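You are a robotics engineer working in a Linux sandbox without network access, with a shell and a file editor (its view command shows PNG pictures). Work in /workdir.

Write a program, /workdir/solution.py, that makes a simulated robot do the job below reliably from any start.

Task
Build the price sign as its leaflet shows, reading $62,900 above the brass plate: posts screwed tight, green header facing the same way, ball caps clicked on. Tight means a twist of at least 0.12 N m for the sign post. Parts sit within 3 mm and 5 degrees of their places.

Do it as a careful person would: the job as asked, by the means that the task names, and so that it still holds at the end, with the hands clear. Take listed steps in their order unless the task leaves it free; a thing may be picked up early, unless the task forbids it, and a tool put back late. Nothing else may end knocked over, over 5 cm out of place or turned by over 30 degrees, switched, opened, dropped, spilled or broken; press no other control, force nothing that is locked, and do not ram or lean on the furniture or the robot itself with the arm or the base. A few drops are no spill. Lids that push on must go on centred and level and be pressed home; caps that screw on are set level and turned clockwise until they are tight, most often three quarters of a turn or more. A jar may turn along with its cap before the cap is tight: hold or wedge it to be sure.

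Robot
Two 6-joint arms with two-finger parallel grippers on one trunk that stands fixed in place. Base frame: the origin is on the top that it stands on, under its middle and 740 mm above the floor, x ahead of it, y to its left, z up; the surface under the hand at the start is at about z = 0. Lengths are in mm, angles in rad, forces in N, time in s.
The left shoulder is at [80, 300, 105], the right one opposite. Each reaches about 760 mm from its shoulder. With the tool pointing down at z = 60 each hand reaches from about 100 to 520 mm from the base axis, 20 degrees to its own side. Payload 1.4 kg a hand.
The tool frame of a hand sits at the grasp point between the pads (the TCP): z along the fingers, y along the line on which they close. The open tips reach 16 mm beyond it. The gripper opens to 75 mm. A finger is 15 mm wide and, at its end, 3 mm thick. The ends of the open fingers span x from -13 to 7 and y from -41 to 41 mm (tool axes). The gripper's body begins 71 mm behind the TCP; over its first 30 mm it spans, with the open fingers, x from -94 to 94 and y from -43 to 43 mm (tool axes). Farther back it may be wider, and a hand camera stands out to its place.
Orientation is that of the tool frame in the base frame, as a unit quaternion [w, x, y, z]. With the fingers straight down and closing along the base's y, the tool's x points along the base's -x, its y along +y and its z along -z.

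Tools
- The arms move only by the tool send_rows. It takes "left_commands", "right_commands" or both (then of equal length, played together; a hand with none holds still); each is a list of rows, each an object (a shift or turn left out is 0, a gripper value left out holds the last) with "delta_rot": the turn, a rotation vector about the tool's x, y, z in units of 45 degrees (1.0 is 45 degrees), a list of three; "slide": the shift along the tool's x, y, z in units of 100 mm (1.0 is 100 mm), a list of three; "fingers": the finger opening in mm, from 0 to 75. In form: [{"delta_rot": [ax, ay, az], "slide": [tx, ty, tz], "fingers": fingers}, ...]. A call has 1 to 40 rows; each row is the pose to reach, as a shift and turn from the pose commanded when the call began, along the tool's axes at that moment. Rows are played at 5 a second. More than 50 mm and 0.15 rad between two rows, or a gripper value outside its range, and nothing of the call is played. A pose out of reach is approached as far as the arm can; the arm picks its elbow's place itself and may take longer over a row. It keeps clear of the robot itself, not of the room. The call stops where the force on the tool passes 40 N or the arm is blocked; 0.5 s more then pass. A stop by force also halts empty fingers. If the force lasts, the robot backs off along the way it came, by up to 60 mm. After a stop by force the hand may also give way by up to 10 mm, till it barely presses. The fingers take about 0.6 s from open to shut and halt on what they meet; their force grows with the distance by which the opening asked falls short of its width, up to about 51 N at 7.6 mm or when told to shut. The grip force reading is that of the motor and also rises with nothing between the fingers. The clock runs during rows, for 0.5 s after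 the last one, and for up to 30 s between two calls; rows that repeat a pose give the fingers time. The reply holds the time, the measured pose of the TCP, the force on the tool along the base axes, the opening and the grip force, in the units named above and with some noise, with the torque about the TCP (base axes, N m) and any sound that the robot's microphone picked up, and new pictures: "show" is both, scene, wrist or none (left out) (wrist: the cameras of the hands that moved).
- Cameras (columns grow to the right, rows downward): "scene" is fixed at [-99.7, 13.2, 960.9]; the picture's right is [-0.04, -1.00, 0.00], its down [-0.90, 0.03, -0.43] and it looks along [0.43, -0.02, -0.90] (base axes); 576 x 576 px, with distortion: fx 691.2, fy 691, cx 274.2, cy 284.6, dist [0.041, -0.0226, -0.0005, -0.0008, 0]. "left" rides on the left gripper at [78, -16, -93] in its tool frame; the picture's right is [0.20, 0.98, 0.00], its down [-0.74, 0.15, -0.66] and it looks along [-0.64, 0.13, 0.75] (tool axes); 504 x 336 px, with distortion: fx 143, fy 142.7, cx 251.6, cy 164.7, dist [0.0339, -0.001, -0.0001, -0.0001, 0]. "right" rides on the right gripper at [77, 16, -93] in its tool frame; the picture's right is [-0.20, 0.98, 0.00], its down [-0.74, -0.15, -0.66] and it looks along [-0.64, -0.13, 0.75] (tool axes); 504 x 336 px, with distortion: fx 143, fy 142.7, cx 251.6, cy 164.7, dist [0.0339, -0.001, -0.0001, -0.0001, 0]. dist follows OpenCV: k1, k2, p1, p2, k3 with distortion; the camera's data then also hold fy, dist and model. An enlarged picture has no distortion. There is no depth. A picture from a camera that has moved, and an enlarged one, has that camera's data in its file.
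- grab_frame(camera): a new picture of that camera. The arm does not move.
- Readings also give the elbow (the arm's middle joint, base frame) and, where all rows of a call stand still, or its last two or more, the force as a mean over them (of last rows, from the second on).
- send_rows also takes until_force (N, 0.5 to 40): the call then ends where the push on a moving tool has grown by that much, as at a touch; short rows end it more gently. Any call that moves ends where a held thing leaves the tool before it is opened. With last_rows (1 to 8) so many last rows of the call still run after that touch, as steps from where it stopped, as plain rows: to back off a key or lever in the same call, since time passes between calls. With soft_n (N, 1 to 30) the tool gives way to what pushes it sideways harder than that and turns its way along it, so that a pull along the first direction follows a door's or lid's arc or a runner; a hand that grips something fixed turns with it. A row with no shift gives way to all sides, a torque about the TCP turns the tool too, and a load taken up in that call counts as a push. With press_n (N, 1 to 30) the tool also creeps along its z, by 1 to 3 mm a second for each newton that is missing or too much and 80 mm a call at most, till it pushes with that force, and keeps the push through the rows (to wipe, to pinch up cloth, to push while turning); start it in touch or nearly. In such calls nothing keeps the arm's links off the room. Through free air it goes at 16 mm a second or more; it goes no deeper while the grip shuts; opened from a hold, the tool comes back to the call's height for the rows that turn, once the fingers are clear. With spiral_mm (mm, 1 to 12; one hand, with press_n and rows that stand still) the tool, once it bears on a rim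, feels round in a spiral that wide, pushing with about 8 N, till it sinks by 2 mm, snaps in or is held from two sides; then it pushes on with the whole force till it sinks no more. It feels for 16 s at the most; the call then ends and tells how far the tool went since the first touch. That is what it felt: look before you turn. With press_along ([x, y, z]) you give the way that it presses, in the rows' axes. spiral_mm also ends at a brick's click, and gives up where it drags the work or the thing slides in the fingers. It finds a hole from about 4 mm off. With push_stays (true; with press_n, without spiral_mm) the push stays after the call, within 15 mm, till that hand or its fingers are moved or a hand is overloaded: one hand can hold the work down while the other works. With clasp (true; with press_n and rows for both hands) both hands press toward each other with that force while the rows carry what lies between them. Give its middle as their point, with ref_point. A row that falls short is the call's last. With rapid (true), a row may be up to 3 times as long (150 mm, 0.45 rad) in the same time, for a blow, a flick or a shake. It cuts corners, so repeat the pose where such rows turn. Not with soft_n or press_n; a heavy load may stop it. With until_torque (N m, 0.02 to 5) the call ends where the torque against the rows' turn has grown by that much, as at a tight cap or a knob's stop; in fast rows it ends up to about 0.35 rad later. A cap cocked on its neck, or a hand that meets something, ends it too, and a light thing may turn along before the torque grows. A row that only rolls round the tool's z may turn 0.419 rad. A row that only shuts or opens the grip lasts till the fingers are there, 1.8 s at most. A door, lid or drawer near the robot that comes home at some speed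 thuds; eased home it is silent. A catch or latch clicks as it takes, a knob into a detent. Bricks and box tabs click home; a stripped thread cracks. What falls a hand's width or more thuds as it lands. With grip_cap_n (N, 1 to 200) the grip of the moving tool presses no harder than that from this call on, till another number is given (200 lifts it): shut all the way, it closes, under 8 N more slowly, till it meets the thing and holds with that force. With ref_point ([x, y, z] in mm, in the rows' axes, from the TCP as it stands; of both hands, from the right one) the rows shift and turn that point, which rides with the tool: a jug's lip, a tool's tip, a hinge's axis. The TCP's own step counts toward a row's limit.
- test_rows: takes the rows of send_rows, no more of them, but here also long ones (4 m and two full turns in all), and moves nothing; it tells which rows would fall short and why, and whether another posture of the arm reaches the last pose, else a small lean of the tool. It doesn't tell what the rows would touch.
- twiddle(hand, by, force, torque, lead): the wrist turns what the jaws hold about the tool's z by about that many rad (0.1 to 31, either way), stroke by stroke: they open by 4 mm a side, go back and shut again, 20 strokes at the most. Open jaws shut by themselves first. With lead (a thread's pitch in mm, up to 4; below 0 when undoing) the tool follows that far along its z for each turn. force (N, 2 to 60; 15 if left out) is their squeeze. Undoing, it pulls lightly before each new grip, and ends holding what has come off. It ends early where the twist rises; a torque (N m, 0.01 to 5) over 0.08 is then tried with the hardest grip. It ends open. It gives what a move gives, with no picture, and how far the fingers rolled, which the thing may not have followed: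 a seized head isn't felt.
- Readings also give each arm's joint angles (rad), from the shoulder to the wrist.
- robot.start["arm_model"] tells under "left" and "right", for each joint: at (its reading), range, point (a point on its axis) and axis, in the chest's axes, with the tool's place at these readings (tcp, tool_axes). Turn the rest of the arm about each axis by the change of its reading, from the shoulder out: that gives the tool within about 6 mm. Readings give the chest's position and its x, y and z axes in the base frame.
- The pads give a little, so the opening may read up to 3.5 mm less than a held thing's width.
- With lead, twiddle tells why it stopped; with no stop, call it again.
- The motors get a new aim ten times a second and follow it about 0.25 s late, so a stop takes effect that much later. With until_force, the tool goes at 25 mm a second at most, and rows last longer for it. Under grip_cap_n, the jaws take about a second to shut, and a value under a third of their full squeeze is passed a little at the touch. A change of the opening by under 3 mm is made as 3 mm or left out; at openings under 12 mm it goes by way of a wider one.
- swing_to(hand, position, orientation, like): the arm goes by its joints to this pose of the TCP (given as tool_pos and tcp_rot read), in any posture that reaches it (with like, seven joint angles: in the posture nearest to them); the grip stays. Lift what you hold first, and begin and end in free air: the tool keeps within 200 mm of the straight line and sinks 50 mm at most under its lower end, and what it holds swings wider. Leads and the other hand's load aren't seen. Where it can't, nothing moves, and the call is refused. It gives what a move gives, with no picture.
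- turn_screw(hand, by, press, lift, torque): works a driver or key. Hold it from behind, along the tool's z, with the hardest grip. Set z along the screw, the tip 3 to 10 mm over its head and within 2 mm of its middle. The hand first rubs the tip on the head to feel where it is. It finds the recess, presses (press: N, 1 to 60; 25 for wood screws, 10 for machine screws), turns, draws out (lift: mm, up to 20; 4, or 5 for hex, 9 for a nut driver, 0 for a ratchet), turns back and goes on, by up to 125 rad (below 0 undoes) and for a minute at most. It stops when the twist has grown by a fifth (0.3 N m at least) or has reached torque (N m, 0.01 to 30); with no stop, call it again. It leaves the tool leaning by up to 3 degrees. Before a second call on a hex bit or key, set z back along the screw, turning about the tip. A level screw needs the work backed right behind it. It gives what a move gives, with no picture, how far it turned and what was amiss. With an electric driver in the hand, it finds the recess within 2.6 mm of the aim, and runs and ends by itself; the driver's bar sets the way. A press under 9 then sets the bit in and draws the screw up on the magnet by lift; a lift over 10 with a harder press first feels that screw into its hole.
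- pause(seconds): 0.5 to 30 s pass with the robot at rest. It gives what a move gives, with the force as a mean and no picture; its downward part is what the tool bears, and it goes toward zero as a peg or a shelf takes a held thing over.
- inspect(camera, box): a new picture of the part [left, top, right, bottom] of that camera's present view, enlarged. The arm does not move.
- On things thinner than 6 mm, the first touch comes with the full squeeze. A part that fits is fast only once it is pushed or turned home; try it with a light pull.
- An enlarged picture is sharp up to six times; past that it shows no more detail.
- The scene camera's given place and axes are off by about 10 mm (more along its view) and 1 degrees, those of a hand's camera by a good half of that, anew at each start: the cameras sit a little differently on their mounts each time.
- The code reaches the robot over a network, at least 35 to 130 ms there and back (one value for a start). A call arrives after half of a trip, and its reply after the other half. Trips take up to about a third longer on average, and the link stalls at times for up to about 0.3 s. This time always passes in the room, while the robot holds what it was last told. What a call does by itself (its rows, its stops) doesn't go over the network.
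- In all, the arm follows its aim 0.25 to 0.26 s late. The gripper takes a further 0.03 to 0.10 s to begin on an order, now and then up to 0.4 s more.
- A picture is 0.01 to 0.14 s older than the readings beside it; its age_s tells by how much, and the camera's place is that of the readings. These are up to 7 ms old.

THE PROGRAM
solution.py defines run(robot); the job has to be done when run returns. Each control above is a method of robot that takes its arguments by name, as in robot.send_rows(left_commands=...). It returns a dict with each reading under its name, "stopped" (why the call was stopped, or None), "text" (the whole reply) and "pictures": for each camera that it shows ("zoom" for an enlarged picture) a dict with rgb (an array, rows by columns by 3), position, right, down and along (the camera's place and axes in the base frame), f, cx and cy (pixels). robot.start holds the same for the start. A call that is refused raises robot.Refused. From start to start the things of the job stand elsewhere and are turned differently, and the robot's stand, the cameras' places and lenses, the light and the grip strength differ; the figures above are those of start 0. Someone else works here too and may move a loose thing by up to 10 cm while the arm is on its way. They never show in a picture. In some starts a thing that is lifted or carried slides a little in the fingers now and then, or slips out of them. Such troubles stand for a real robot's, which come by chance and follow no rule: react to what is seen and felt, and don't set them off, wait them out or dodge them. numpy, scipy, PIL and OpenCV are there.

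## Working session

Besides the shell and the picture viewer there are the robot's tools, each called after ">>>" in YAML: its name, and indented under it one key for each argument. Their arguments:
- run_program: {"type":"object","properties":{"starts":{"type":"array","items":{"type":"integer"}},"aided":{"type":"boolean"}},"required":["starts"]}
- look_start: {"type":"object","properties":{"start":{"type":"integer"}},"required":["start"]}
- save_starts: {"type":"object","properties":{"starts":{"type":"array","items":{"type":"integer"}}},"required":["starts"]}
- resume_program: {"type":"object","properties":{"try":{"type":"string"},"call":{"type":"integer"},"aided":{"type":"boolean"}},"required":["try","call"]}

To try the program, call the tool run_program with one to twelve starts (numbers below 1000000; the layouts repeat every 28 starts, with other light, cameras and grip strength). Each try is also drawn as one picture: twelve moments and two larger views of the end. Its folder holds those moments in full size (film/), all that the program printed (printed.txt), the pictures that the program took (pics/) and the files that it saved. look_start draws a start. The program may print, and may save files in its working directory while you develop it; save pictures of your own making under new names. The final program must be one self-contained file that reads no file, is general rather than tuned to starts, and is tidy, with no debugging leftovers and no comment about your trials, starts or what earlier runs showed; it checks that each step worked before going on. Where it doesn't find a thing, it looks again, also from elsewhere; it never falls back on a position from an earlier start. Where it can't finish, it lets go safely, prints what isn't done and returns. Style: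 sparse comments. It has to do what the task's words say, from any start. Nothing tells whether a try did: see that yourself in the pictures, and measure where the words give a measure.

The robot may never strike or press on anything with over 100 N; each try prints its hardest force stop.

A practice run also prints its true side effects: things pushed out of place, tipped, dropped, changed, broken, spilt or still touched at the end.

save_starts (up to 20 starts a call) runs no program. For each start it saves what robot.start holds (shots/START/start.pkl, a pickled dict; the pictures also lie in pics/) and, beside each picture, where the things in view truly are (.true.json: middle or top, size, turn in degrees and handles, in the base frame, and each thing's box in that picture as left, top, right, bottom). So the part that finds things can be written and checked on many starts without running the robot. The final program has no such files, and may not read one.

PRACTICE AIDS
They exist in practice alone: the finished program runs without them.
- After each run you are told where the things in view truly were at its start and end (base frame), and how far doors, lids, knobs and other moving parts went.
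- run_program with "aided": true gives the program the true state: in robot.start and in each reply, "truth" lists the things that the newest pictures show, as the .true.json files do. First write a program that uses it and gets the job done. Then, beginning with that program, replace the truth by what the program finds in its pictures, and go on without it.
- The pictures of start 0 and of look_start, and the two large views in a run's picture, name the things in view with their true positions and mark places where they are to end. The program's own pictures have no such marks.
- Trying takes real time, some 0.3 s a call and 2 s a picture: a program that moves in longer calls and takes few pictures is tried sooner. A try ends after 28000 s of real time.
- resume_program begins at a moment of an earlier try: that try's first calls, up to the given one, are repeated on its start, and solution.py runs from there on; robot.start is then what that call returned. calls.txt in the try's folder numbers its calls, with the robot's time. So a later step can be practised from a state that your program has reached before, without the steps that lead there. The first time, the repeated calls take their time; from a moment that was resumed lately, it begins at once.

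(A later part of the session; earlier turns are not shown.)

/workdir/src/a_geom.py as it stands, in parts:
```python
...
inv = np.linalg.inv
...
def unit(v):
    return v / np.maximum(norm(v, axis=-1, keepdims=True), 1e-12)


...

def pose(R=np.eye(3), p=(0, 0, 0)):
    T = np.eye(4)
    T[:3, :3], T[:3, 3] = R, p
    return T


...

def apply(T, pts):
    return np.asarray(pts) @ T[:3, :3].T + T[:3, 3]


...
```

```bash
cd /workdir; cat > src/c_chain.py <<'E'


# ---------------------------------------------------------------- kinematics

class Chain:
    """The kinematics of one arm as its model gives them; all methods take batches."""

    JOINTS = [0, 1, 3, 4, 5, 6]

    def __init__(self, start, side):
        model = start["arm_model"][side]
        chest = pose(np.array(start["chest axes"], float).T, start["chest position"])
        self.at = np.array(model["at"])[self.JOINTS]
        self.limits = np.array(model["range"])[self.JOINTS].T
        self.points = apply(chest, np.array(model["point"])[self.JOINTS])
        self.axes = unit(np.array(model["axis"])[self.JOINTS] @ chest[:3, :3].T)
        self.home = pose(upright(chest[:3, :3] @ np.array(model["tool_axes"]).T), apply(chest, model["tcp"]))
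        p, a = self.points, self.axes
        self.wrist = p[5] + a[5] * ((p[4] - p[5]) @ a[5])

    def forward(self, q):
        """The tool's pose, and a point and the direction of each joint's axis."""
        q = np.asarray(q, float)
        T = np.broadcast_to(np.eye(4), q.shape[:-1] + (4, 4))
        points, axes = [], []
        for j, (p, a) in enumerate(zip(self.points, self.axes)):
            points.append(T[..., :3, :3] @ p + T[..., :3, 3])
            axes.append(T[..., :3, :3] @ a)
            angle, K = (q[..., j] - self.at[j])[..., None, None], skew(a)
            link = np.zeros(T.shape)
            link[..., :3, :3] = np.eye(3) + np.sin(angle) * K + (1 - np.cos(angle)) * (K @ K)
            link[..., :3, 3], link[..., 3, 3] = p - link[..., :3, :3] @ p, 1
            T = T @ link
        return T @ self.home, np.stack(points, -2), np.stack(axes, -2)

    def inverse(self, T):
        """Joint angles with the elbow up; not a number where the pose is out of reach."""
        p, a = self.points, self.axes
        ahead = unit(np.cross(a[1], Z))
        side = np.cross(Z, ahead)
        move = T @ inv(self.home)
        wrist = move[..., :3, :3] @ self.wrist + move[..., :3, 3] - p[0]
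        bearing = np.arctan2(wrist @ side, wrist @ ahead)
        c, s = np.cos(bearing), np.sin(bearing)
        roll = move[..., :3, :3] @ a[5]

        def plane(v):
            return v @ ahead + 1j * v[..., 2]

        def turned(v):
            return c * (v @ ahead) + s * (v @ side) + 1j * v[..., 2]

        pitch = -np.angle(turned(roll) / plane(a[5]))
        across = np.arcsin(np.clip(c * (roll @ side) - s * (roll @ ahead), -1, 1))
        upper, fore = plane(p[2] - p[1]), plane(p[3] - p[2])
        span = turned(wrist) - plane(self.wrist - p[3]) * np.exp(-1j * pitch) - plane(p[1] - p[0])
        cosine = (abs(span) ** 2 - abs(upper) ** 2 - abs(fore) ** 2) / (2 * abs(upper) * abs(fore))
        elbow = np.arccos(np.where(abs(cosine) < 0.985, cosine, np.nan)) + np.angle(fore / upper)
        with np.errstate(invalid="ignore"):
            shoulder = -np.angle(span / (upper + fore * np.exp(-1j * elbow)))
        q = self.at + np.stack([bearing * np.sign(a[0, 2]), shoulder, elbow, pitch - shoulder - elbow,
                                (across - np.arcsin(a[5] @ side)) * np.sign(np.cross(a[4], a[5]) @ side), 0 * c], -1)
        short = self.forward(q)[0]
        q[..., 5] += np.sign(a[5] @ self.home[:3, 2]) * np.arctan2((short[..., :3, 1] * T[..., :3, 0]).sum(-1),
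                                                                  (short[..., :3, 0] * T[..., :3, 0]).sum(-1))
        return q

    def margin(self, q):
        return np.nan_to_num(np.minimum(q - self.limits[0], self.limits[1] - q).min(-1), nan=-9.)
E
python3 - <<'E'
s=open('/workdir/src/a_geom.py').read()
s=s.replace('''def pose(R=np.eye(3)''','''def upright(R):
    u, _, v = np.linalg.svd(R)
    return u @ v


def skew(v):
    return np.array([[0, -v[2], v[1]], [v[2], 0, -v[0]], [-v[1], v[0], 0]])


def pose(R=np.eye(3)''')
s=s.replace('''def apply(T, pts):''','''def adjoint(T):
    R = T[:3, :3]
    return np.block([[R, skew(T[:3, 3]) @ R], [np.zeros((3, 3)), R]])


def apply(T, pts):''')
open('/workdir/src/a_geom.py','w').write(s)
E
cat > dev/t13.py <<'E'
exec(open('dev/lib.py').read());exec(open('src/c_chain.py').read())
for run in ('006_start7','006_start1'):
  d=pickle.load(open(f'runs/{run}/data.pkl','rb'))
  for side in('left','right'):
    K=Chain(d['start'],side);R=[x for x in d['D'] if x['side']==side and x['tag']=='raw']
    q=np.array([x['q'][K.JOINTS] for x in R]);T=np.array([x['T'] for x in R])
    print(np.abs(K.inverse(T)-q).max(0)*1000, np.abs(K.forward(q)[0]-T)[:,:3,3].max(0), np.abs(K.forward(K.inverse(T))[0]-T)[:,:3,3].max(0))
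    qq=np.random.uniform(K.limits[0]*.5+K.at*.5,K.limits[1]*.5+K.at*.5,(1000,6));e=np.abs(K.inverse(K.forward(qq)[0])-qq).max(1);print(np.nanpercentile(e,[50,80,90,99])*1000,np.isnan(e).mean())
import json
for s in range(28):
  for c in ('scene','left','right'):
    for t in json.load(open(f'shots/{s}/pics/000_{c}.true.json'))['things']:
        if t['name'] not in globals().setdefault('seen',set()) and 'tile' not in t['name'][-4:]: seen.add(t['name']);print(s,{k:v for k,v in t.items() if k!='box'})
E
python3 dev/t13.py 2>&1 | tail -20 | cut -c1-200; grep -h -o "'name': 'leaflet[^}]*" runs/*/printed.txt | head -2
```

```text
[2.47 1.81 2.87 2.07 3.46 2.56] [0.52 0.56 0.41] [0.02 0.02 0.02]
[0.09 0.13 0.17 1.11] 0.0
[1.88 1.86 2.37 3.16 2.49 2.27] [0.64 0.93 0.6 ] [0.02 0.02 0.  ]
[   0.08    0.11    0.15 3141.88] 0.0
[2.28 2.4  1.63 2.48 3.19 3.1 ] [0.43 0.63 0.59] [0.01 0.01 0.01]
[   0.05    0.09    0.12 4221.38] 0.0
[2.08 1.79 2.66 2.39 1.86 2.21] [0.56 0.73 0.56] [0.02 0.01 0.01]
[   0.06    0.09    0.13 4662.11] 0.0
0 {'name': 'sign plinth', 'centre': [180.0, -64.0, 19.0], 'size': [360.0, 72.0, 38.0], 'yaw': -79.0, 'tilt': 0, 'foot_top_z': [0.0, 38.0]}
0 {'name': 'sign header', 'centre': [462.0, -20.0, 40.0], 'size': [360.0, 32.0, 80.0], 'yaw': -92.0, 'tilt': 0, 'foot_top_z': [0.0, 80.0]}
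0 {'name': 'sign post', 'centre': [236.0, 331.0, 47.0], 'size': [22.0, 21.0, 93.0], 'yaw': -81.0, 'tilt': 0, 'foot_top_z': [0.0, 93.0]}
0 {'name': 'ball cap', 'centre': [358.0, 333.0, 12.0], 'size': [25.0, 25.0, 36.0], 'yaw': 159.0, 'tilt': 85, 'foot_top_z': [-2.0, 26.0]}
0 {'name': 'light bulb', 'centre': [420.0, 462.0, 38.0], 'size': [21.0, 21.0, 61.0], 'yaw': -90.0, 'tilt': 0, 'foot_top_z': [7.0, 68.0]}
0 {'name': 'bulb block', 'centre': [420.0, 510.0, 9.0], 'size': [144.0, 48.0, 18.0], 'yaw': -90.0, 'tilt': 0, 'foot_top_z': [0.0, 18.0]}
```

```bash
cd /workdir; ls; ls src dev runs; cat src/a_geom.py
```

```text
dev
mont.py
pics
runs
shots
solution.py
src
start0
v
dev:
arm.pkl
base.py
fing.pkl
kin.py
lib.py
p1.py
p2.py
p3.py
t1.py
t10.py
t11.py
t12.py
t13.py
t2.py
t3.py
t4.py
t5.py
t6.py
t7.py
t8.py
t9.py

runs:
003_start0
004_start0
005_start0
006_start1
006_start4
006_start7
007_start7
008_start7

src:
a_geom.py
b_vision.py
c_chain.py
import itertools

import cv2
import numpy as np
from scipy.spatial import ConvexHull
from scipy.spatial.transform import Rotation

# ---------------------------------------------------------------- geometry

X, Y, Z = np.eye(3)
DEG = np.pi / 180
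inv = np.linalg.inv
norm = np.linalg.norm


def unit(v):
    return v / np.maximum(norm(v, axis=-1, keepdims=True), 1e-12)


def rot(v):
    return cv2.Rodrigues(np.asarray(v, float))[0]


def rotvec(R):
    return Rotation.from_matrix(R[:3, :3]).as_rotvec()


def upright(R):
    u, _, v = np.linalg.svd(R)
    return u @ v


def skew(v):
    return np.array([[0, -v[2], v[1]], [v[2], 0, -v[0]], [-v[1], v[0], 0]])


def pose(R=np.eye(3), p=(0, 0, 0)):
    T = np.eye(4)
    T[:3, :3], T[:3, 3] = R, p
    return T


def shift(x=0., y=0., z=0.):
    return pose(p=(x, y, z))


def turn(axis, angle):
    return pose(rot(axis * angle))


def flat(x, y, yaw, z=0.):
    return pose(rot(Z * yaw), (x, y, z))


def twist(v):
    return pose(rot(v[3:6]), v[:3])


def untwist(T):
    return np.r_[T[:3, 3], rotvec(T)]


def adjoint(T):
    R = T[:3, :3]
    return np.block([[R, skew(T[:3, 3]) @ R], [np.zeros((3, 3)), R]])


def apply(T, pts):
    return np.asarray(pts) @ T[:3, :3].T + T[:3, 3]


def yaw_of(T):
    return np.arctan2(T[1, 0], T[0, 0])


def angle_between(a, b):
    return np.arccos(np.clip(unit(a) @ unit(b), -1, 1))


def blend(A, B, t):
    return pose(A[:3, :3] @ rot(t * rotvec(inv(A) @ B)), (1 - t) * A[:3, 3] + t * B[:3, 3])


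class Solid:
    """A convex body with its faces and edges."""

    def __init__(self, pts):
        self.pts = pts = np.asarray(pts, float)
        hull = ConvexHull(pts)
        self.planes = hull.equations[np.unique(hull.equations.round(4) + 0., axis=0, return_index=True)[1]]
        edges = []
        for i, (corners, others) in enumerate(zip(hull.simplices, hull.neighbors)):
            for k, j in enumerate(others):
                n, m = hull.equations[i, :3], hull.equations[j, :3]
                if i < j and n @ m < 0.99999:
                    edges.append([*pts[np.delete(corners, k)], n, m])
        self.edges = np.array(edges)

    def outline(self, eye, step):
        """Points on the silhouette seen from eye, with their tangents and outward directions."""
        a, b, n, m = self.edges.transpose(1, 0, 2)
        rim = (((eye - a) * n).sum(1) > 0) != (((eye - a) * m).sum(1) > 0)
        return sample_edges(a[rim], b[rim], (n + m)[rim], step)

    def hides(self, eye, pts, reach=0.995):
        """Whether the sight line from eye to each point passes through this body."""
        height = self.planes[:, :3] @ eye + self.planes[:, 3]
        rate = (pts - eye) @ self.planes[:, :3].T
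        rate[np.abs(rate) < 1e-9] = 1e-9
        t = -height / rate
        enter = np.where(rate < 0, t, 0).max(1)
        return enter < np.minimum(np.where(rate > 0, t, np.inf).min(1), reach)

    def distance(self, pts):
        return (pts @ self.planes[:, :3].T + self.planes[:, 3]).max(-1)


def sample_edges(a, b, outward, step):
    count = np.maximum(1, np.round(norm(b - a, axis=1) / step)).astype(int)
    k = np.repeat(np.arange(len(a)), count)
    t = (np.arange(len(k)) - np.repeat(np.cumsum(count) - count, count) + 0.5) / count[k]
    return a[k] + t[:, None] * (b - a)[k], unit(b - a)[k], unit(outward)[k]


def box(x, y, z):
    return Solid(list(itertools.product(x, y, z)))


def lathe(*profile, sides=24, x=0.):
    a = np.arange(sides) * 2 * np.pi / sides
    return Solid([(x + r * np.cos(t), r * np.sin(t), z) for r, z in profile for t in a])
```

```bash
cd /workdir; cat src/b_vision.py; cat src/c_chain.py
```

```text
# ---------------------------------------------------------------- pictures

def chroma(rgb, cast):
    level = np.log(rgb + 4.)
    return level[..., 0] - level[..., 1] - cast[0], level[..., 1] - level[..., 2] - cast[1]


def ramp(x, low, high):
    return np.clip((x - low) / (high - low), 0, 1)


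def likeness(material, rgb, cast):
    """How well colours fit a material, from 0 to 1; cast is the chroma of the grey table."""
    u, v = chroma(rgb, cast)
    if material == "red":
        return ramp(u - 0.7 * np.maximum(v, 0), 0.06, 0.20)
    if material == "green":
        return ramp(-u, 0.11, 0.24)
    if material == "brass":
        return ramp(v, 0.28, 0.50)
    if material == "wood":
        return ramp(v, 0.08, 0.20) * ramp(u, 0.0, 0.08) * ramp(v - 0.7 * u, -0.05, 0.03)
    if material == "dark":
        return ramp(-rgb.mean(-1), -115, -80) * ramp(-np.abs(u), -0.25, -0.15) * ramp(-v, -0.2, -0.08)
    return ramp(-np.abs(u), -0.22, -0.12) * ramp(-v, -0.24, -0.12) * ramp(rgb.mean(-1), 35, 60)


def table_cast(rgb):
    """The commonest chroma among the pixels of middling brightness."""
    rgb = cv2.blur(rgb.astype(np.float32), (5, 5))
    level = rgb.mean(-1)
    uv = np.stack(chroma(rgb[(level > 0.55 * np.percentile(level, 80)) & (level < 235)], (0, 0)), 1)
    centre = np.median(uv, 0)
    for radius in (0.12, 0.08, 0.05):
        near = norm(uv - centre, axis=1) < radius
        centre = np.median(uv[near], 0) if near.any() else centre
    return centre


class Picture:
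    def __init__(self, shot, cast):
        self.rgb = cv2.GaussianBlur(shot["rgb"].astype(np.float32), (0, 0), 0.7)
        self.cast = cast
        u, _, v = np.linalg.svd(np.array([shot["right"], shot["down"], shot["along"]], float).T)
        self.pose = pose(u @ v, shot["position"])
        self.f = np.array([shot["f"], shot.get("fy", shot["f"])])
        self.c = np.array([shot["cx"], shot["cy"]]) - PIXEL_ORIGIN
        self.k = np.array(shot.get("dist", np.zeros(5)), float)
        self.size = np.array(self.rgb.shape[1::-1])

    def distort(self, xy):
        k, x, y = self.k, xy[..., 0], xy[..., 1]
        r = np.minimum(x * x + y * y, 6.)
        s = 1 + r * (k[0] + r * (k[1] + r * k[4]))
        return np.stack([x * s + 2 * k[2] * x * y + k[3] * (r + 2 * x * x),
                         y * s + 2 * k[3] * x * y + k[2] * (r + 2 * y * y)], -1)

    def project(self, pts):
        """Pixels of points given in the camera's frame."""
        return self.distort(pts[..., :2] / np.maximum(pts[..., 2:], 1.)) * self.f + self.c

    def rays(self, px):
        seen = (np.asarray(px, float) - self.c) / self.f
        xy = seen.copy()
        for _ in range(8):
            xy += 0.9 * (seen - self.distort(xy))
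        return np.concatenate([xy, np.ones_like(xy[..., :1])], -1)

    def pixels(self, pts):
        return self.project(apply(inv(self.pose), pts))

    def on_plane(self, px, z):
        d = self.rays(px) @ self.pose[:3, :3].T
        return self.pose[:3, 3] + d * (z - self.pose[2, 3]) / np.minimum(d[..., 2:], -1e-3)

    def inside(self, px, margin=2):
        return ((px >= margin) & (px < self.size - 1 - margin)).all(-1)

    def colours(self, px):
        px = px.astype(np.float32)
        return cv2.remap(self.rgb, px[..., 0], px[..., 1], cv2.INTER_LINEAR, borderMode=cv2.BORDER_REPLICATE)

    def map(self, material):
        return likeness(material, self.rgb, self.cast)


PIXEL_ORIGIN = 0.5


class Shape:
    """Convex solids of given materials; rims are edges of openings in upward faces."""

    def __init__(self, *solids, rims=()):
        self.solids, self.rims = solids, np.array(rims, float).reshape(-1, 3, 3)
        self.pts = np.vstack([s.pts for s, _ in solids])

    def hides(self, eye, pts, reach=0.995):
        return np.any([s.hides(eye, pts, reach) for s, _ in self.solids], 0)

    def distance(self, pts):
        return np.min([s.distance(pts) for s, _ in self.solids], 0)

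    def contours(self, eye, step):
        for solid, material in self.solids:
            p, t, out = solid.outline(eye, step)
            side = np.cross(t, unit(p - eye))
            side = unit(side * np.sign((side * out).sum(1))[:, None])
            keep = np.ones(len(p), bool)
            for other, stuff in self.solids:
                if other is not solid:
                    keep &= ~other.hides(eye, p + 0.6 * side, np.inf if stuff == material else 0.999)
            yield material, p[keep], t[keep], side[keep]
        if len(self.rims) and eye[2] > self.rims[0, 0, 2]:
            p, t, out = sample_edges(*self.rims.transpose(1, 0, 2), step)
            keep = ~self.hides(eye, p + 0.3 * Z)
            yield "rim", p[keep], t[keep], out[keep]


def find_edges(pic, T, shape, reach, blockers=(), step=3.):
    """Match the contours of a shape at T (camera frame) to edges at most reach pixels away.

    Returns the shape's points, the edges' pixels and normals, and how many points were sought.
    """
    eye = inv(T)[:3, 3]
    width = 2 if pic.f[0] < 250 else 3
    offsets = np.arange(-reach - 2 * width, reach + 2 * width + 1)
    found, sought = [np.zeros((0, 7))], 0
    for material, p, tangent, out in shape.contours(eye, step):
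        q = apply(T, p)
        px = pic.project(q)
        keep = (q[:, 2] > 15) & pic.inside(px, 2 * width)
        for B, blocker in blockers:
            keep &= ~blocker.hides(inv(B)[:3, 3], apply(inv(B), q))
        if not keep.any():
            continue
        p, q, px, tangent, out = p[keep], q[keep], px[keep], tangent[keep], out[keep]
        along = unit(pic.project(q + 0.1 * tangent @ T[:3, :3].T) - px)
        normal = along[:, ::-1] * (1, -1)
        normal *= np.sign(((pic.project(q + 0.1 * out @ T[:3, :3].T) - px) * normal).sum(1))[:, None]
        line = px[:, None] + offsets[None, :, None] * normal[:, None]
        profile = np.mean([pic.colours(line + s * along[:, None]) for s in (-1.5, 0, 1.5)], 0)
        smooth = cv2.blur(profile, (width, 1), anchor=(0, 0))
        mid = np.arange(2 * width, len(offsets) - 2 * width)
        inner, outer = smooth[:, mid - 2 * width + 1], smooth[:, mid + width]
        slope = norm(profile[:, mid + 1] - profile[:, mid - 1], axis=-1)
        if material == "rim":
            gate = ramp(np.log((inner[..., 0] + 4) / (outer[..., 0] + 4)), 0.05, 0.2)
        elif material == "white":
            gate = likeness(material, inner, pic.cast) * ramp(norm(inner - outer, axis=-1), 5, 15)
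        elif material == "dark":
            gate = likeness(material, inner, pic.cast) * ramp(outer.mean(-1) / (inner.mean(-1) + 4), 1.1, 1.4)
        else:
            gate = ramp(likeness(material, inner, pic.cast) - likeness(material, outer, pic.cast), 0.2, 0.6)
        peak = np.zeros(slope.shape, bool)
        peak[:, 1:-1] = (slope[:, 1:-1] >= slope[:, :-2]) & (slope[:, 1:-1] > slope[:, 2:])
        nearness = 1 - 0.5 * (offsets[mid] / reach) ** 2
        score = peak * gate * np.sqrt(slope) * nearness * pic.inside(line[:, mid], width)
        best = score.argmax(1)
        rows = np.flatnonzero(score.max(1) > 1.2)
        a, b, c = (slope[rows, best[rows] + d] for d in (-1, 0, 1))
        where = offsets[mid][best[rows]] + 0.5 * (a - c) / (a - 2 * b + c)
        found.append(np.c_[p[rows], px[rows] + where[:, None] * normal[rows], normal[rows]])
        sought += len(p)
    found = np.vstack(found)
    return found[:, :3], found[:, 3:5], found[:, 5:], sought


def jacobian(f, x, steps):
    r = f(x)
    return r, np.stack([(f(x + h * e) - r) / h for h, e in zip(steps, np.eye(len(x)))], 1)


class Fit:
    """Fits parameters x, of prior spread sigma round zero, so that shapes lie on the edges of pictures.

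    Each term is (picture, shape, place, blockers); place(x) gives the shape's pose in the camera's frame,
    blockers(x) the (pose, shape) pairs that may hide it. reaches are the search widths in rad of view.
    """

    def __init__(self, terms, sigma, reaches, start=None, step=3.):
        sigma = np.asarray(sigma, float)
        x = np.zeros(len(sigma)) if start is None else np.array(start, float)
        for reach in reaches:
            widths = [max(3, int(round(reach * pic.f[0]))) for pic, *_ in terms]
            matches = [find_edges(pic, place(x), shape, w, blockers(x) if blockers else (), step)
                       for (pic, shape, place, blockers), w in zip(terms, widths)]
            scale = np.concatenate([np.full(len(m[0]), w) for m, w in zip(matches, widths)])

            def misfit(v):
                return np.concatenate([((pic.project(apply(place(v), p)) - px) * n).sum(1)
                                       for (pic, _, place, _), (p, px, n, _) in zip(terms, matches)])

            for tight in (1., 0.6, 0.35, 0.25):
                r, J = jacobian(misfit, x, 1e-4 * sigma)
                spread = np.maximum(0.5, 0.5 * tight * scale)
                w = 1 / (1 + (r / spread) ** 2) ** 2 / (2.5 * spread) ** 2
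                self.information = J.T @ (w[:, None] * J)
                x = x - np.linalg.solve(self.information + np.diag(sigma ** -2), J.T @ (w * r) + x / sigma ** 2)
        self.x, self.matches, self.misfit = x, matches, misfit(x)
        self.count = int((np.abs(self.misfit) < 1.5).sum())
        self.share = self.count / max(1, sum(m[3] for m in matches))
        self.spread = np.sqrt(np.diag(inv(self.information + np.diag(sigma ** -2))))


# ---------------------------------------------------------------- kinematics

class Chain:
    """The kinematics of one arm as its model gives them; all methods take batches."""

    JOINTS = [0, 1, 3, 4, 5, 6]

    def __init__(self, start, side):
        model = start["arm_model"][side]
        chest = pose(np.array(start["chest axes"], float).T, start["chest position"])
        self.at = np.array(model["at"])[self.JOINTS]
        self.limits = np.array(model["range"])[self.JOINTS].T
        self.points = apply(chest, np.array(model["point"])[self.JOINTS])
        self.axes = unit(np.array(model["axis"])[self.JOINTS] @ chest[:3, :3].T)
        self.home = pose(upright(chest[:3, :3] @ np.array(model["tool_axes"]).T), apply(chest, model["tcp"]))
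        p, a = self.points, self.axes
        self.wrist = p[5] + a[5] * ((p[4] - p[5]) @ a[5])

    def forward(self, q):
        """The tool's pose, and a point and the direction of each joint's axis."""
        q = np.asarray(q, float)
        T = np.broadcast_to(np.eye(4), q.shape[:-1] + (4, 4))
        points, axes = [], []
        for j, (p, a) in enumerate(zip(self.points, self.axes)):
            points.append(T[..., :3, :3] @ p + T[..., :3, 3])
            axes.append(T[..., :3, :3] @ a)
            angle, K = (q[..., j] - self.at[j])[..., None, None], skew(a)
            link = np.zeros(T.shape)
            link[..., :3, :3] = np.eye(3) + np.sin(angle) * K + (1 - np.cos(angle)) * (K @ K)
            link[..., :3, 3], link[..., 3, 3] = p - link[..., :3, :3] @ p, 1
            T = T @ link
        return T @ self.home, np.stack(points, -2), np.stack(axes, -2)

    def inverse(self, T):
        """Joint angles with the elbow up; not a number where the pose is out of reach."""
        p, a = self.points, self.axes
        ahead = unit(np.cross(a[1], Z))
        side = np.cross(Z, ahead)
        move = T @ inv(self.home)
        wrist = move[..., :3, :3] @ self.wrist + move[..., :3, 3] - p[0]
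        bearing = np.arctan2(wrist @ side, wrist @ ahead)
        c, s = np.cos(bearing), np.sin(bearing)
        roll = move[..., :3, :3] @ a[5]

        def plane(v):
            return v @ ahead + 1j * v[..., 2]

        def turned(v):
            return c * (v @ ahead) + s * (v @ side) + 1j * v[..., 2]

        pitch = -np.angle(turned(roll) / plane(a[5]))
        across = np.arcsin(np.clip(c * (roll @ side) - s * (roll @ ahead), -1, 1))
        upper, fore = plane(p[2] - p[1]), plane(p[3] - p[2])
        span = turned(wrist) - plane(self.wrist - p[3]) * np.exp(-1j * pitch) - plane(p[1] - p[0])
        cosine = (abs(span) ** 2 - abs(upper) ** 2 - abs(fore) ** 2) / (2 * abs(upper) * abs(fore))
        elbow = np.arccos(np.where(abs(cosine) < 0.985, cosine, np.nan)) + np.angle(fore / upper)
        with np.errstate(invalid="ignore"):
            shoulder = -np.angle(span / (upper + fore * np.exp(-1j * elbow)))
        q = self.at + np.stack([bearing * np.sign(a[0, 2]), shoulder, elbow, pitch - shoulder - elbow,
                                (across - np.arcsin(a[5] @ side)) * np.sign(np.cross(a[4], a[5]) @ side), 0 * c], -1)
        short = self.forward(q)[0]
        q[..., 5] += np.sign(a[5] @ self.home[:3, 2]) * np.arctan2((short[..., :3, 1] * T[..., :3, 0]).sum(-1),
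                                                                  (short[..., :3, 0] * T[..., :3, 0]).sum(-1))
        return q

    def margin(self, q):
        return np.nan_to_num(np.minimum(q - self.limits[0], self.limits[1] - q).min(-1), nan=-9.)
```

```bash
cd /workdir; cat dev/lib.py; cat dev/base.py; cat dev/t12.py; cat dev/t13.py
```

```text
import pickle,json,sys,glob,time
for f in sorted(glob.glob('/workdir/src/[a-b]_*.py')): exec(compile(open(f).read(),f,'exec'))
np.set_printoptions(precision=2,suppress=True,linewidth=170)
def draw(pic,items,scale=1,fit=None,gamma=.7):
    im=(255*(np.clip(pic.rgb,0,255)/255)**gamma).astype('u1')[...,::-1].copy()
    im=cv2.resize(im,None,fx=scale,fy=scale,interpolation=cv2.INTER_CUBIC)
    for T,shape in items:
        for m,p,t,o in shape.contours(inv(T)[:3,3],1.5):
            q=apply(T,p);q=q[q[:,2]>5]
            for u in (pic.project(q)+.5)*scale-.5:
                if 0<=u[0]<im.shape[1]-1 and 0<=u[1]<im.shape[0]-1: im[int(round(u[1])),int(round(u[0]))]=(255,255,0)
    return im
def grid(ims,cols,path='/workdir/v/a.png'):
    h=max(i.shape[0] for i in ims);w=max(i.shape[1] for i in ims);rows=-(-len(ims)//cols)
    W=np.zeros((h*rows,w*min(cols,len(ims)),3),'u1')
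    for k,i in enumerate(ims): W[k//cols*h:k//cols*h+i.shape[0],k%cols*w:k%cols*w+i.shape[1]]=i
    cv2.imwrite(path,W)
def plinth(H=24,sx=162,pitch=47,sl=43.2,sw=9.2):
    rims=[]
    for k in range(6):
        x=(k-2.5)*pitch
        for s in(-1,1):
            rims.append([(x-sl/2,s*sw/2,H),(x+sl/2,s*sw/2,H),(0,-s,0)])
            rims.append([(x+s*sl/2,-sw/2,H),(x+s*sl/2,sw/2,H),(-s,0,0)])
    return Shape((box((-180,180),(-36,36),(0,H)),'red'),*[(lathe((4,H),(4,36.5),(3,38),x=s*sx),'brass') for s in(-1,1)],rims=rims)
def rack(L=208,W=20,H=16): return Shape((box((-L,L),(-W,W),(0,H)),'wood'))
def tile(w=21,t=4,h=66): return Shape((box((-w,w),(-t,t),(0,h)),'white'))
def header(hb=12,gl=125,gt=6,hs=50,top=80):
    return Shape((box((-180,180),(-16,16),(0,hb)),'green'),(Solid([(x,y,z) for y in(-gt,gt) for x,z in((-gl,hb),(gl,hb),(gl,hs),(-gl,hs),(0,top))]),'green'))
def descend(cost,d,steps,rounds=3):
    best=cost(d)
    for r in range(rounds):
        for k in steps:
            for s in(1,-1):
                while True:
                    e=dict(d);e[k]+=s*steps[k]/2**r;c=cost(e)
                    if c<best: best,d=c,e
                    else: break
    return d,best
import numpy as np, cv2, pickle
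from scipy.spatial.transform import Rotation as Rot
def rotv(v): return Rot.from_rotvec(np.asarray(v,float)).as_matrix()
def logr(R): return Rot.from_matrix(R).as_rotvec()
def pose(R,p):
    T=np.eye(4);T[:3,:3]=R;T[:3,3]=p;return T
def q2r(q): return Rot.from_quat([q[1],q[2],q[3],q[0]]).as_matrix()
def r2q(R):
    x,y,z,w=Rot.from_matrix(R).as_quat();return [float(w),float(x),float(y),float(z)]
DOWN=np.diag([-1.,1,-1])
def down(psi,tilt=0): return rotv([0,0,np.radians(psi)])@DOWN@rotv([0,np.radians(tilt),0])
LOG=[]
class Arm:
    def __init__(s,robot,side):
        s.robot,s.side=robot,side; s.take(robot.start); s.cmd=s.T.copy()
    def take(s,r):
        s.r=r
        if s.side+'_tool_pos' in r:
            s.T=pose(q2r(r[s.side+'_tcp_rot']),r[s.side+'_tool_pos']); s.q=np.array(r[s.side+'_joint angles']); s.F=np.array(r[s.side+'_wrist_force']); s.gap=r[s.side+'_finger_gap']; s.M=r[s.side+'_moment']
        return r
    def swing(s,R,p):
        r=s.take(s.robot.swing_to(hand=s.side,position=[float(v) for v in p],orientation=r2q(R))); s.cmd=pose(R,p); return r
    def go(s,R,p,fingers=None,step=25,rstep=0.12,hold=0,**kw):
        D=np.linalg.inv(s.cmd)@pose(R,p); w=logr(D[:3,:3])
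        n=int(max(1,np.ceil(np.linalg.norm(D[:3,3])/step),np.ceil(np.linalg.norm(w)/rstep)))
        rows=[{'delta_rot':list(map(float,w*(i+1)/n/(np.pi/4))),'slide':list(map(float,D[:3,3]*(i+1)/n/100))} for i in range(n)]
        rows+= [dict(rows[-1]) for _ in range(hold)]
        if fingers is not None:
            for x in rows: x['fingers']=fingers
        r=s.take(s.robot.send_rows(**{s.side+'_commands':rows},**kw)); s.cmd=pose(R,p); return r
    def rep(s,tag=''):
        print(tag,s.side,'cmd',s.cmd[:3,3].round(1),'err',(s.T[:3,3]-s.cmd[:3,3]).round(1),np.degrees(logr(s.T[:3,:3]@s.cmd[:3,:3].T)).round(1),'q',s.q,'F',s.F,'M',s.M,'gap',s.gap,s.r['stopped'],s.r.get('clock'))
exec(open('dev/lib.py').read())
def q2T(q,p): return pose(Rotation.from_quat(np.roll(q,-1)).as_matrix(),p)
def finger(d,s):
    sec=lambda k,z:[(d['a'+k],0,z),(d['b'+k],s*d['e'+k],z),(d['d'+k],s*d['t'+k],z),(d['a'+k],s*min(d['t'+k],5),z)]
    return Shape((Solid(sec('0',16)+sec('1',d['z1'])),'dark'),(Solid(sec('1',d['z1'])+sec('2',-35)),'dark'))
V=[]
for run in ('006_start7','006_start4','006_start1'):
    dd=pickle.load(open(f'runs/{run}/data.pkl','rb'))
    for side in('left','right'):
        cast=table_cast([x for x in dd['D'] if x['side']==side and x['tag']=='raw'][0]['pic']['rgb'])
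        f=[x for x in dd['D'] if x['tag']=='fing' and x['side']==side][:3]
        V.append(dict(pics=[(Picture(x['pic'],cast),x['gap'],inv(x['T'])@Picture(x['pic'],cast).pose) for x in f],x=None))
def fit(v,d,reaches):
    fs={s:finger(d,s) for s in(-1,1)}
    terms=[(p,fs[s],lambda x,g=g,s=s,C=C:inv(shift(*x[:3])@C@twist(np.r_[0,0,0,x[3:]]))@shift(0,s*g/2,0),None) for p,g,C in v['pics'] for s in(-1,1)]
    return Fit(terms,[6,6,6,.008,.008,.008],reaches,v['x'],step=1.),terms
d={'a0': -5.5, 'b0': 6, 'd0': 6, 't0': 3.0, 'z1': -12.0, 'a1': -26.5, 'b1': 7, 'd1': 7, 't1': 8, 'a2': -37.0, 'b2': 8.0, 'd2': 8, 't2': 16.5,'e0':0,'e1':1,'e2':1.5}
for v in V: v['x']=fit(v,d,[.12,.08,.05,.03,.02])[0].x
def cost(d):
    c=[]
    for v in V:
        F=fit(v,d,[.02])[0];c.append(np.mean(np.minimum(np.abs(F.misfit),3))-F.share)
    return np.mean(c)
for it in range(3):
    d,c=descend(cost,d,dict(t0=.5,z1=2,t1=1,t2=1.5,a1=3,a2=4,a0=1,b1=1,b2=1,d1=1,d2=1,d0=1,e0=.4,e1=.5,e2=.5),2);print(d,c)
    for v in V: v['x']=fit(v,d,[.03,.02,.01])[0].x
ims=[]
for v in V:
    F,terms=fit(v,d,[.02,.01]);print(F.x[:3],F.x[3:]/DEG,'%.2f'%F.share,F.spread[:3])
    if v is V[0] or v is V[3]:
        for k in range(3): ims.append(draw(terms[2*k][0],[(terms[2*k+j][2](F.x),terms[2*k+j][1]) for j in(0,1)])[100:])
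grid(ims,3);pickle.dump(d,open('dev/fing.pkl','wb'))
xs={'left':[],'right':[]}
for s in range(28):
    st=pickle.load(open(f'shots/{s}/start.pkl','rb'))
    for side in xs:
        p=Picture(st['pictures'][side],table_cast(st['pictures'][side]['rgb']))
        C=inv(q2T(st[side+'_tcp_rot'],st[side+'_tool_pos']))@p.pose
        F=fit(dict(pics=[(p,75,C)],x=None),d,[.12,.08,.05,.03,.02])[0]
        xs[side].append(np.r_[F.x[:3],F.share,C[:3,3]+F.x[:3]])
for k in xs: a=np.array(xs[k]);print(k,np.median(a,0),a.std(0))
exec(open('dev/lib.py').read());exec(open('src/c_chain.py').read())
for run in ('006_start7','006_start1'):
  d=pickle.load(open(f'runs/{run}/data.pkl','rb'))
  for side in('left','right'):
    K=Chain(d['start'],side);R=[x for x in d['D'] if x['side']==side and x['tag']=='raw']
    q=np.array([x['q'][K.JOINTS] for x in R]);T=np.array([x['T'] for x in R])
    print(np.abs(K.inverse(T)-q).max(0)*1000, np.abs(K.forward(q)[0]-T)[:,:3,3].max(0), np.abs(K.forward(K.inverse(T))[0]-T)[:,:3,3].max(0))
    qq=np.random.uniform(K.limits[0]*.5+K.at*.5,K.limits[1]*.5+K.at*.5,(1000,6));e=np.abs(K.inverse(K.forward(qq)[0])-qq).max(1);print(np.nanpercentile(e,[50,80,90,99])*1000,np.isnan(e).mean())
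import json
for s in range(28):
  for c in ('scene','left','right'):
    for t in json.load(open(f'shots/{s}/pics/000_{c}.true.json'))['things']:
        if t['name'] not in globals().setdefault('seen',set()) and 'tile' not in t['name'][-4:]: seen.add(t['name']);print(s,{k:v for k,v in t.items() if k!='box'})
```

```bash
cd /workdir; cat start0/pics/000_scene.json | head -c 1500; echo; python3 - <<'E'
import pickle,json
st=pickle.load(open('shots/0/start.pkl','rb'))
print({k:(v if k not in('pictures','text') else None) for k,v in st.items()})
print(json.dumps(json.load(open('shots/0/pics/000_scene.true.json')))[:5000])
E
```

```text
{"position": [-99.7, 13.2, 960.9], "right": [-0.0374, -0.9993, 0.0], "down": [-0.9002, 0.0337, -0.4342], "along": [0.4339, -0.0162, -0.9008], "f": 691.2, "cx": 274.2, "cy": 284.6, "fy": 691.0, "dist": [0.041, -0.0226, -0.0005, -0.0008, 0], "model": "radial", "age_s": 0.042}
{'stopped': None, 'text': None, 'clock': 0.0, 'left_tool_pos': [399.6, 297.1, 118.7], 'left_tcp_rot': [0.003, -0.003, 1.0, -0.003], 'left_wrist_force': [-0.7, 0.2, -0.4], 'left_moment': [0.0, 0.0, 0.02], 'left_finger_gap': 75.0, 'left_grip_force': 0.0, 'left_joint angles': [0.005, 0.429, 0.0, 1.325, 1.381, 1.566, 0.009], 'left_elbow': [190.0, 299.1, 345.0], 'right_tool_pos': [398.7, -297.8, 131.0], 'right_tcp_rot': [0.002, 0.003, 1.0, 0.002], 'right_wrist_force': [-0.4, -0.2, 0.6], 'right_moment': [-0.01, -0.02, -0.02], 'right_finger_gap': 75.0, 'right_grip_force': 0.2, 'right_joint angles': [0.003, 0.435, 0.0, 1.269, 1.435, 1.567, 0.01], 'right_elbow': [191.1, -299.9, 345.0], 'chest position': [-0.0, -0.1, 105.1], 'chest axes': [[1.0, 0.0, 0.0], [0.0, 1.0, 0.0], [0.0, 0.0, 1.0]], 'pictures': None, 'arm_model': {'left': {'at': [0.00471, 0.4297, 0.0, 1.3247, 1.38038, 1.56626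, 0.00942], 'range': [[-2.58309, 3.01942], [-1.53589, 2.05949], [0.0, 0.0], [0.03491, 3.05433], [-1.53589, 1.53589], [0.03491, 3.10669], [-2.05949, 2.05949]], 'point': [[60.0, 300.0, -40.9], [80.0, 299.9, 0.0], [80.0, 299.9, 0.0], [190.0, 299.4, 240.0], [441.8, 298.2, 254.3], [481.8, 298.0, 180.6], [442.6, 298.1, 145.0]], 'axis': [[0.0, 0.0, -1.0], [0.0046, 1.0, 0.0], [0.0, 0.0, 0.0], [0.0046, 1.0, 0.0], [0.0046, 1.0, 0.0], [1.0, -0.0046, 0.0069], [-0.0068, 0.0046, 1.0]], 'slides': [False, False, False, False, False, False, False], 'tcp': [399.5, 297.2, 13.7], 'tool_axes': [[-1.0, -0.0048, -0.0068], [-0.0047, 1.0, -0.0047], [0.0068, -0.0046, -1.0]]}, 'right': {'at': [0.00332, 0.43406, 0.0, 1.26973, 1.43449, 1.56783, 0.0103], 'range': [[-2.58309, 3.01942], [-1.53589, 2.05949], [0.0, 0.0], [0.03491, 3.05433], [-1.53589, 1.53589], [0.03491, 3.10669], [-2.05949, 2.05949]], 'point': [[60.0, -300.0, -40.9], [80.0, -299.9, 0.0], [80.0, -299.9, 0.0], [191.0, -299.5, 239.6], [441.8, -298.7, 266.6], [481.6, -298.6, 192.7], [442.2, -298.6, 157.3]], 'axis': [[0.0, 0.0, 1.0], [-0.0033, 1.0, 0.0], [0.0, 0.0, 0.0], [-0.0033, 1.0, 0.0], [-0.0033, 1.0, 0.0], [-1.0, -0.0033, -0.0034], [0.0034, 0.003, -1.0]], 'slides': [False, False, False, False, False, False, False], 'tcp': [398.6, -297.9, 26.1], 'tool_axes': [[-1.0, 0.007, -0.0034], [0.007, 1.0, 0.003], [0.0034, 0.003, -1.0]]}}}
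{"time_s": 0.0, "things": [{"name": "sign plinth", "centre": [180.0, -64.0, 19.0], "size": [360.0, 72.0, 38.0], "yaw": -79.0, "tilt": 0, "foot_top_z": [0.0, 38.0], "box": [191, 341, 452, 454]}, {"name": "zero tile", "centre": [379.0, 169.0, 38.0], "size": [42.0, 9.0, 66.0], "yaw": -88.0, "tilt": 0, "foot_top_z": [5.0, 71.0], "box": [139, 257, 174, 280]}, {"name": "nine tile", "centre": [381.0, 118.0, 38.0], "size": [42.0, 9.0, 66.0], "yaw": -88.0, "tilt": 0, "foot_top_z": [5.0, 71.0], "box": [175, 254, 208, 278]}, {"name": "dollar tile", "centre": [385.0, 14.0, 38.0], "size": [42.0, 9.0, 66.0], "yaw": -88.0, "tilt": 0, "foot_top_z": [5.0, 71.0], "box": [246, 249, 274, 273]}, {"name": "two tile", "centre": [386.0, -38.0, 38.0], "size": [42.0, 9.0, 66.0], "yaw": -88.0, "tilt": 0, "foot_top_z": [5.0, 71.0], "box": [280, 247, 310, 270]}, {"name": "zero tile", "centre": [388.0, -90.0, 38.0], "size": [42.0, 9.0, 66.0], "yaw": -88.0, "tilt": 0, "foot_top_z": [5.0, 71.0], "box": [314, 243, 344, 268]}, {"name": "six tile", "centre": [392.0, -194.0, 38.0], "size": [42.0, 9.0, 66.0], "yaw": -88.0, "tilt": 0, "foot_top_z": [5.0, 71.0], "box": [380, 238, 414, 263]}, {"name": "sign header", "centre": [462.0, -20.0, 40.0], "size": [360.0, 32.0, 80.0], "yaw": -92.0, "tilt": 0, "foot_top_z": [0.0, 80.0], "box": [167, 202, 393, 240]}, {"name": "sign post", "centre": [236.0, 331.0, 47.0], "size": [22.0, 21.0, 93.0], "yaw": -81.0, "tilt": 0, "foot_top_z": [0.0, 93.0], "box": [25, 351, 55, 382]}, {"name": "sign post", "centre": [407.0, -281.0, 47.0], "size": [22.0, 21.0, 93.0], "yaw": -67.0, "tilt": 0, "foot_top_z": [0.0, 93.0], "box": [440, 221, 463, 258]}, {"name": "ball cap", "centre": [358.0, 333.0, 12.0], "size": [25.0, 25.0, 36.0], "yaw": 159.0, "tilt": 85, "foot_top_z": [-2.0, 26.0],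 "box": [41, 284, 63, 309]}, {"name": "ball cap", "centre": [173.0, -299.0, 12.0], "size": [25.0, 25.0, 36.0], "yaw": -178.0, "tilt": 85, "foot_top_z": [-2.0, 26.0], "box": [476, 381, 497, 408]}, {"name": "three tile", "centre": [390.0, -142.0, 38.0], "size": [42.0, 9.0, 66.0], "yaw": -88.0, "tilt": 0, "foot_top_z": [5.0, 71.0], "box": [347, 241, 380, 265]}, {"name": "light bulb", "centre": [420.0, 462.0, 38.0], "size": [21.0, 21.0, 61.0], "yaw": -90.0, "tilt": 0, "foot_top_z": [7.0, 68.0]}, {"name": "light bulb", "centre": [420.0, 510.0, 38.0], "size": [21.0, 21.0, 61.0], "yaw": -90.0, "tilt": 0, "foot_top_z": [7.0, 68.0]}, {"name": "bulb block", "centre": [420.0, 510.0, 9.0], "size": [144.0, 48.0, 18.0], "yaw": -90.0, "tilt": 0, "foot_top_z": [0.0, 18.0]}]}
```

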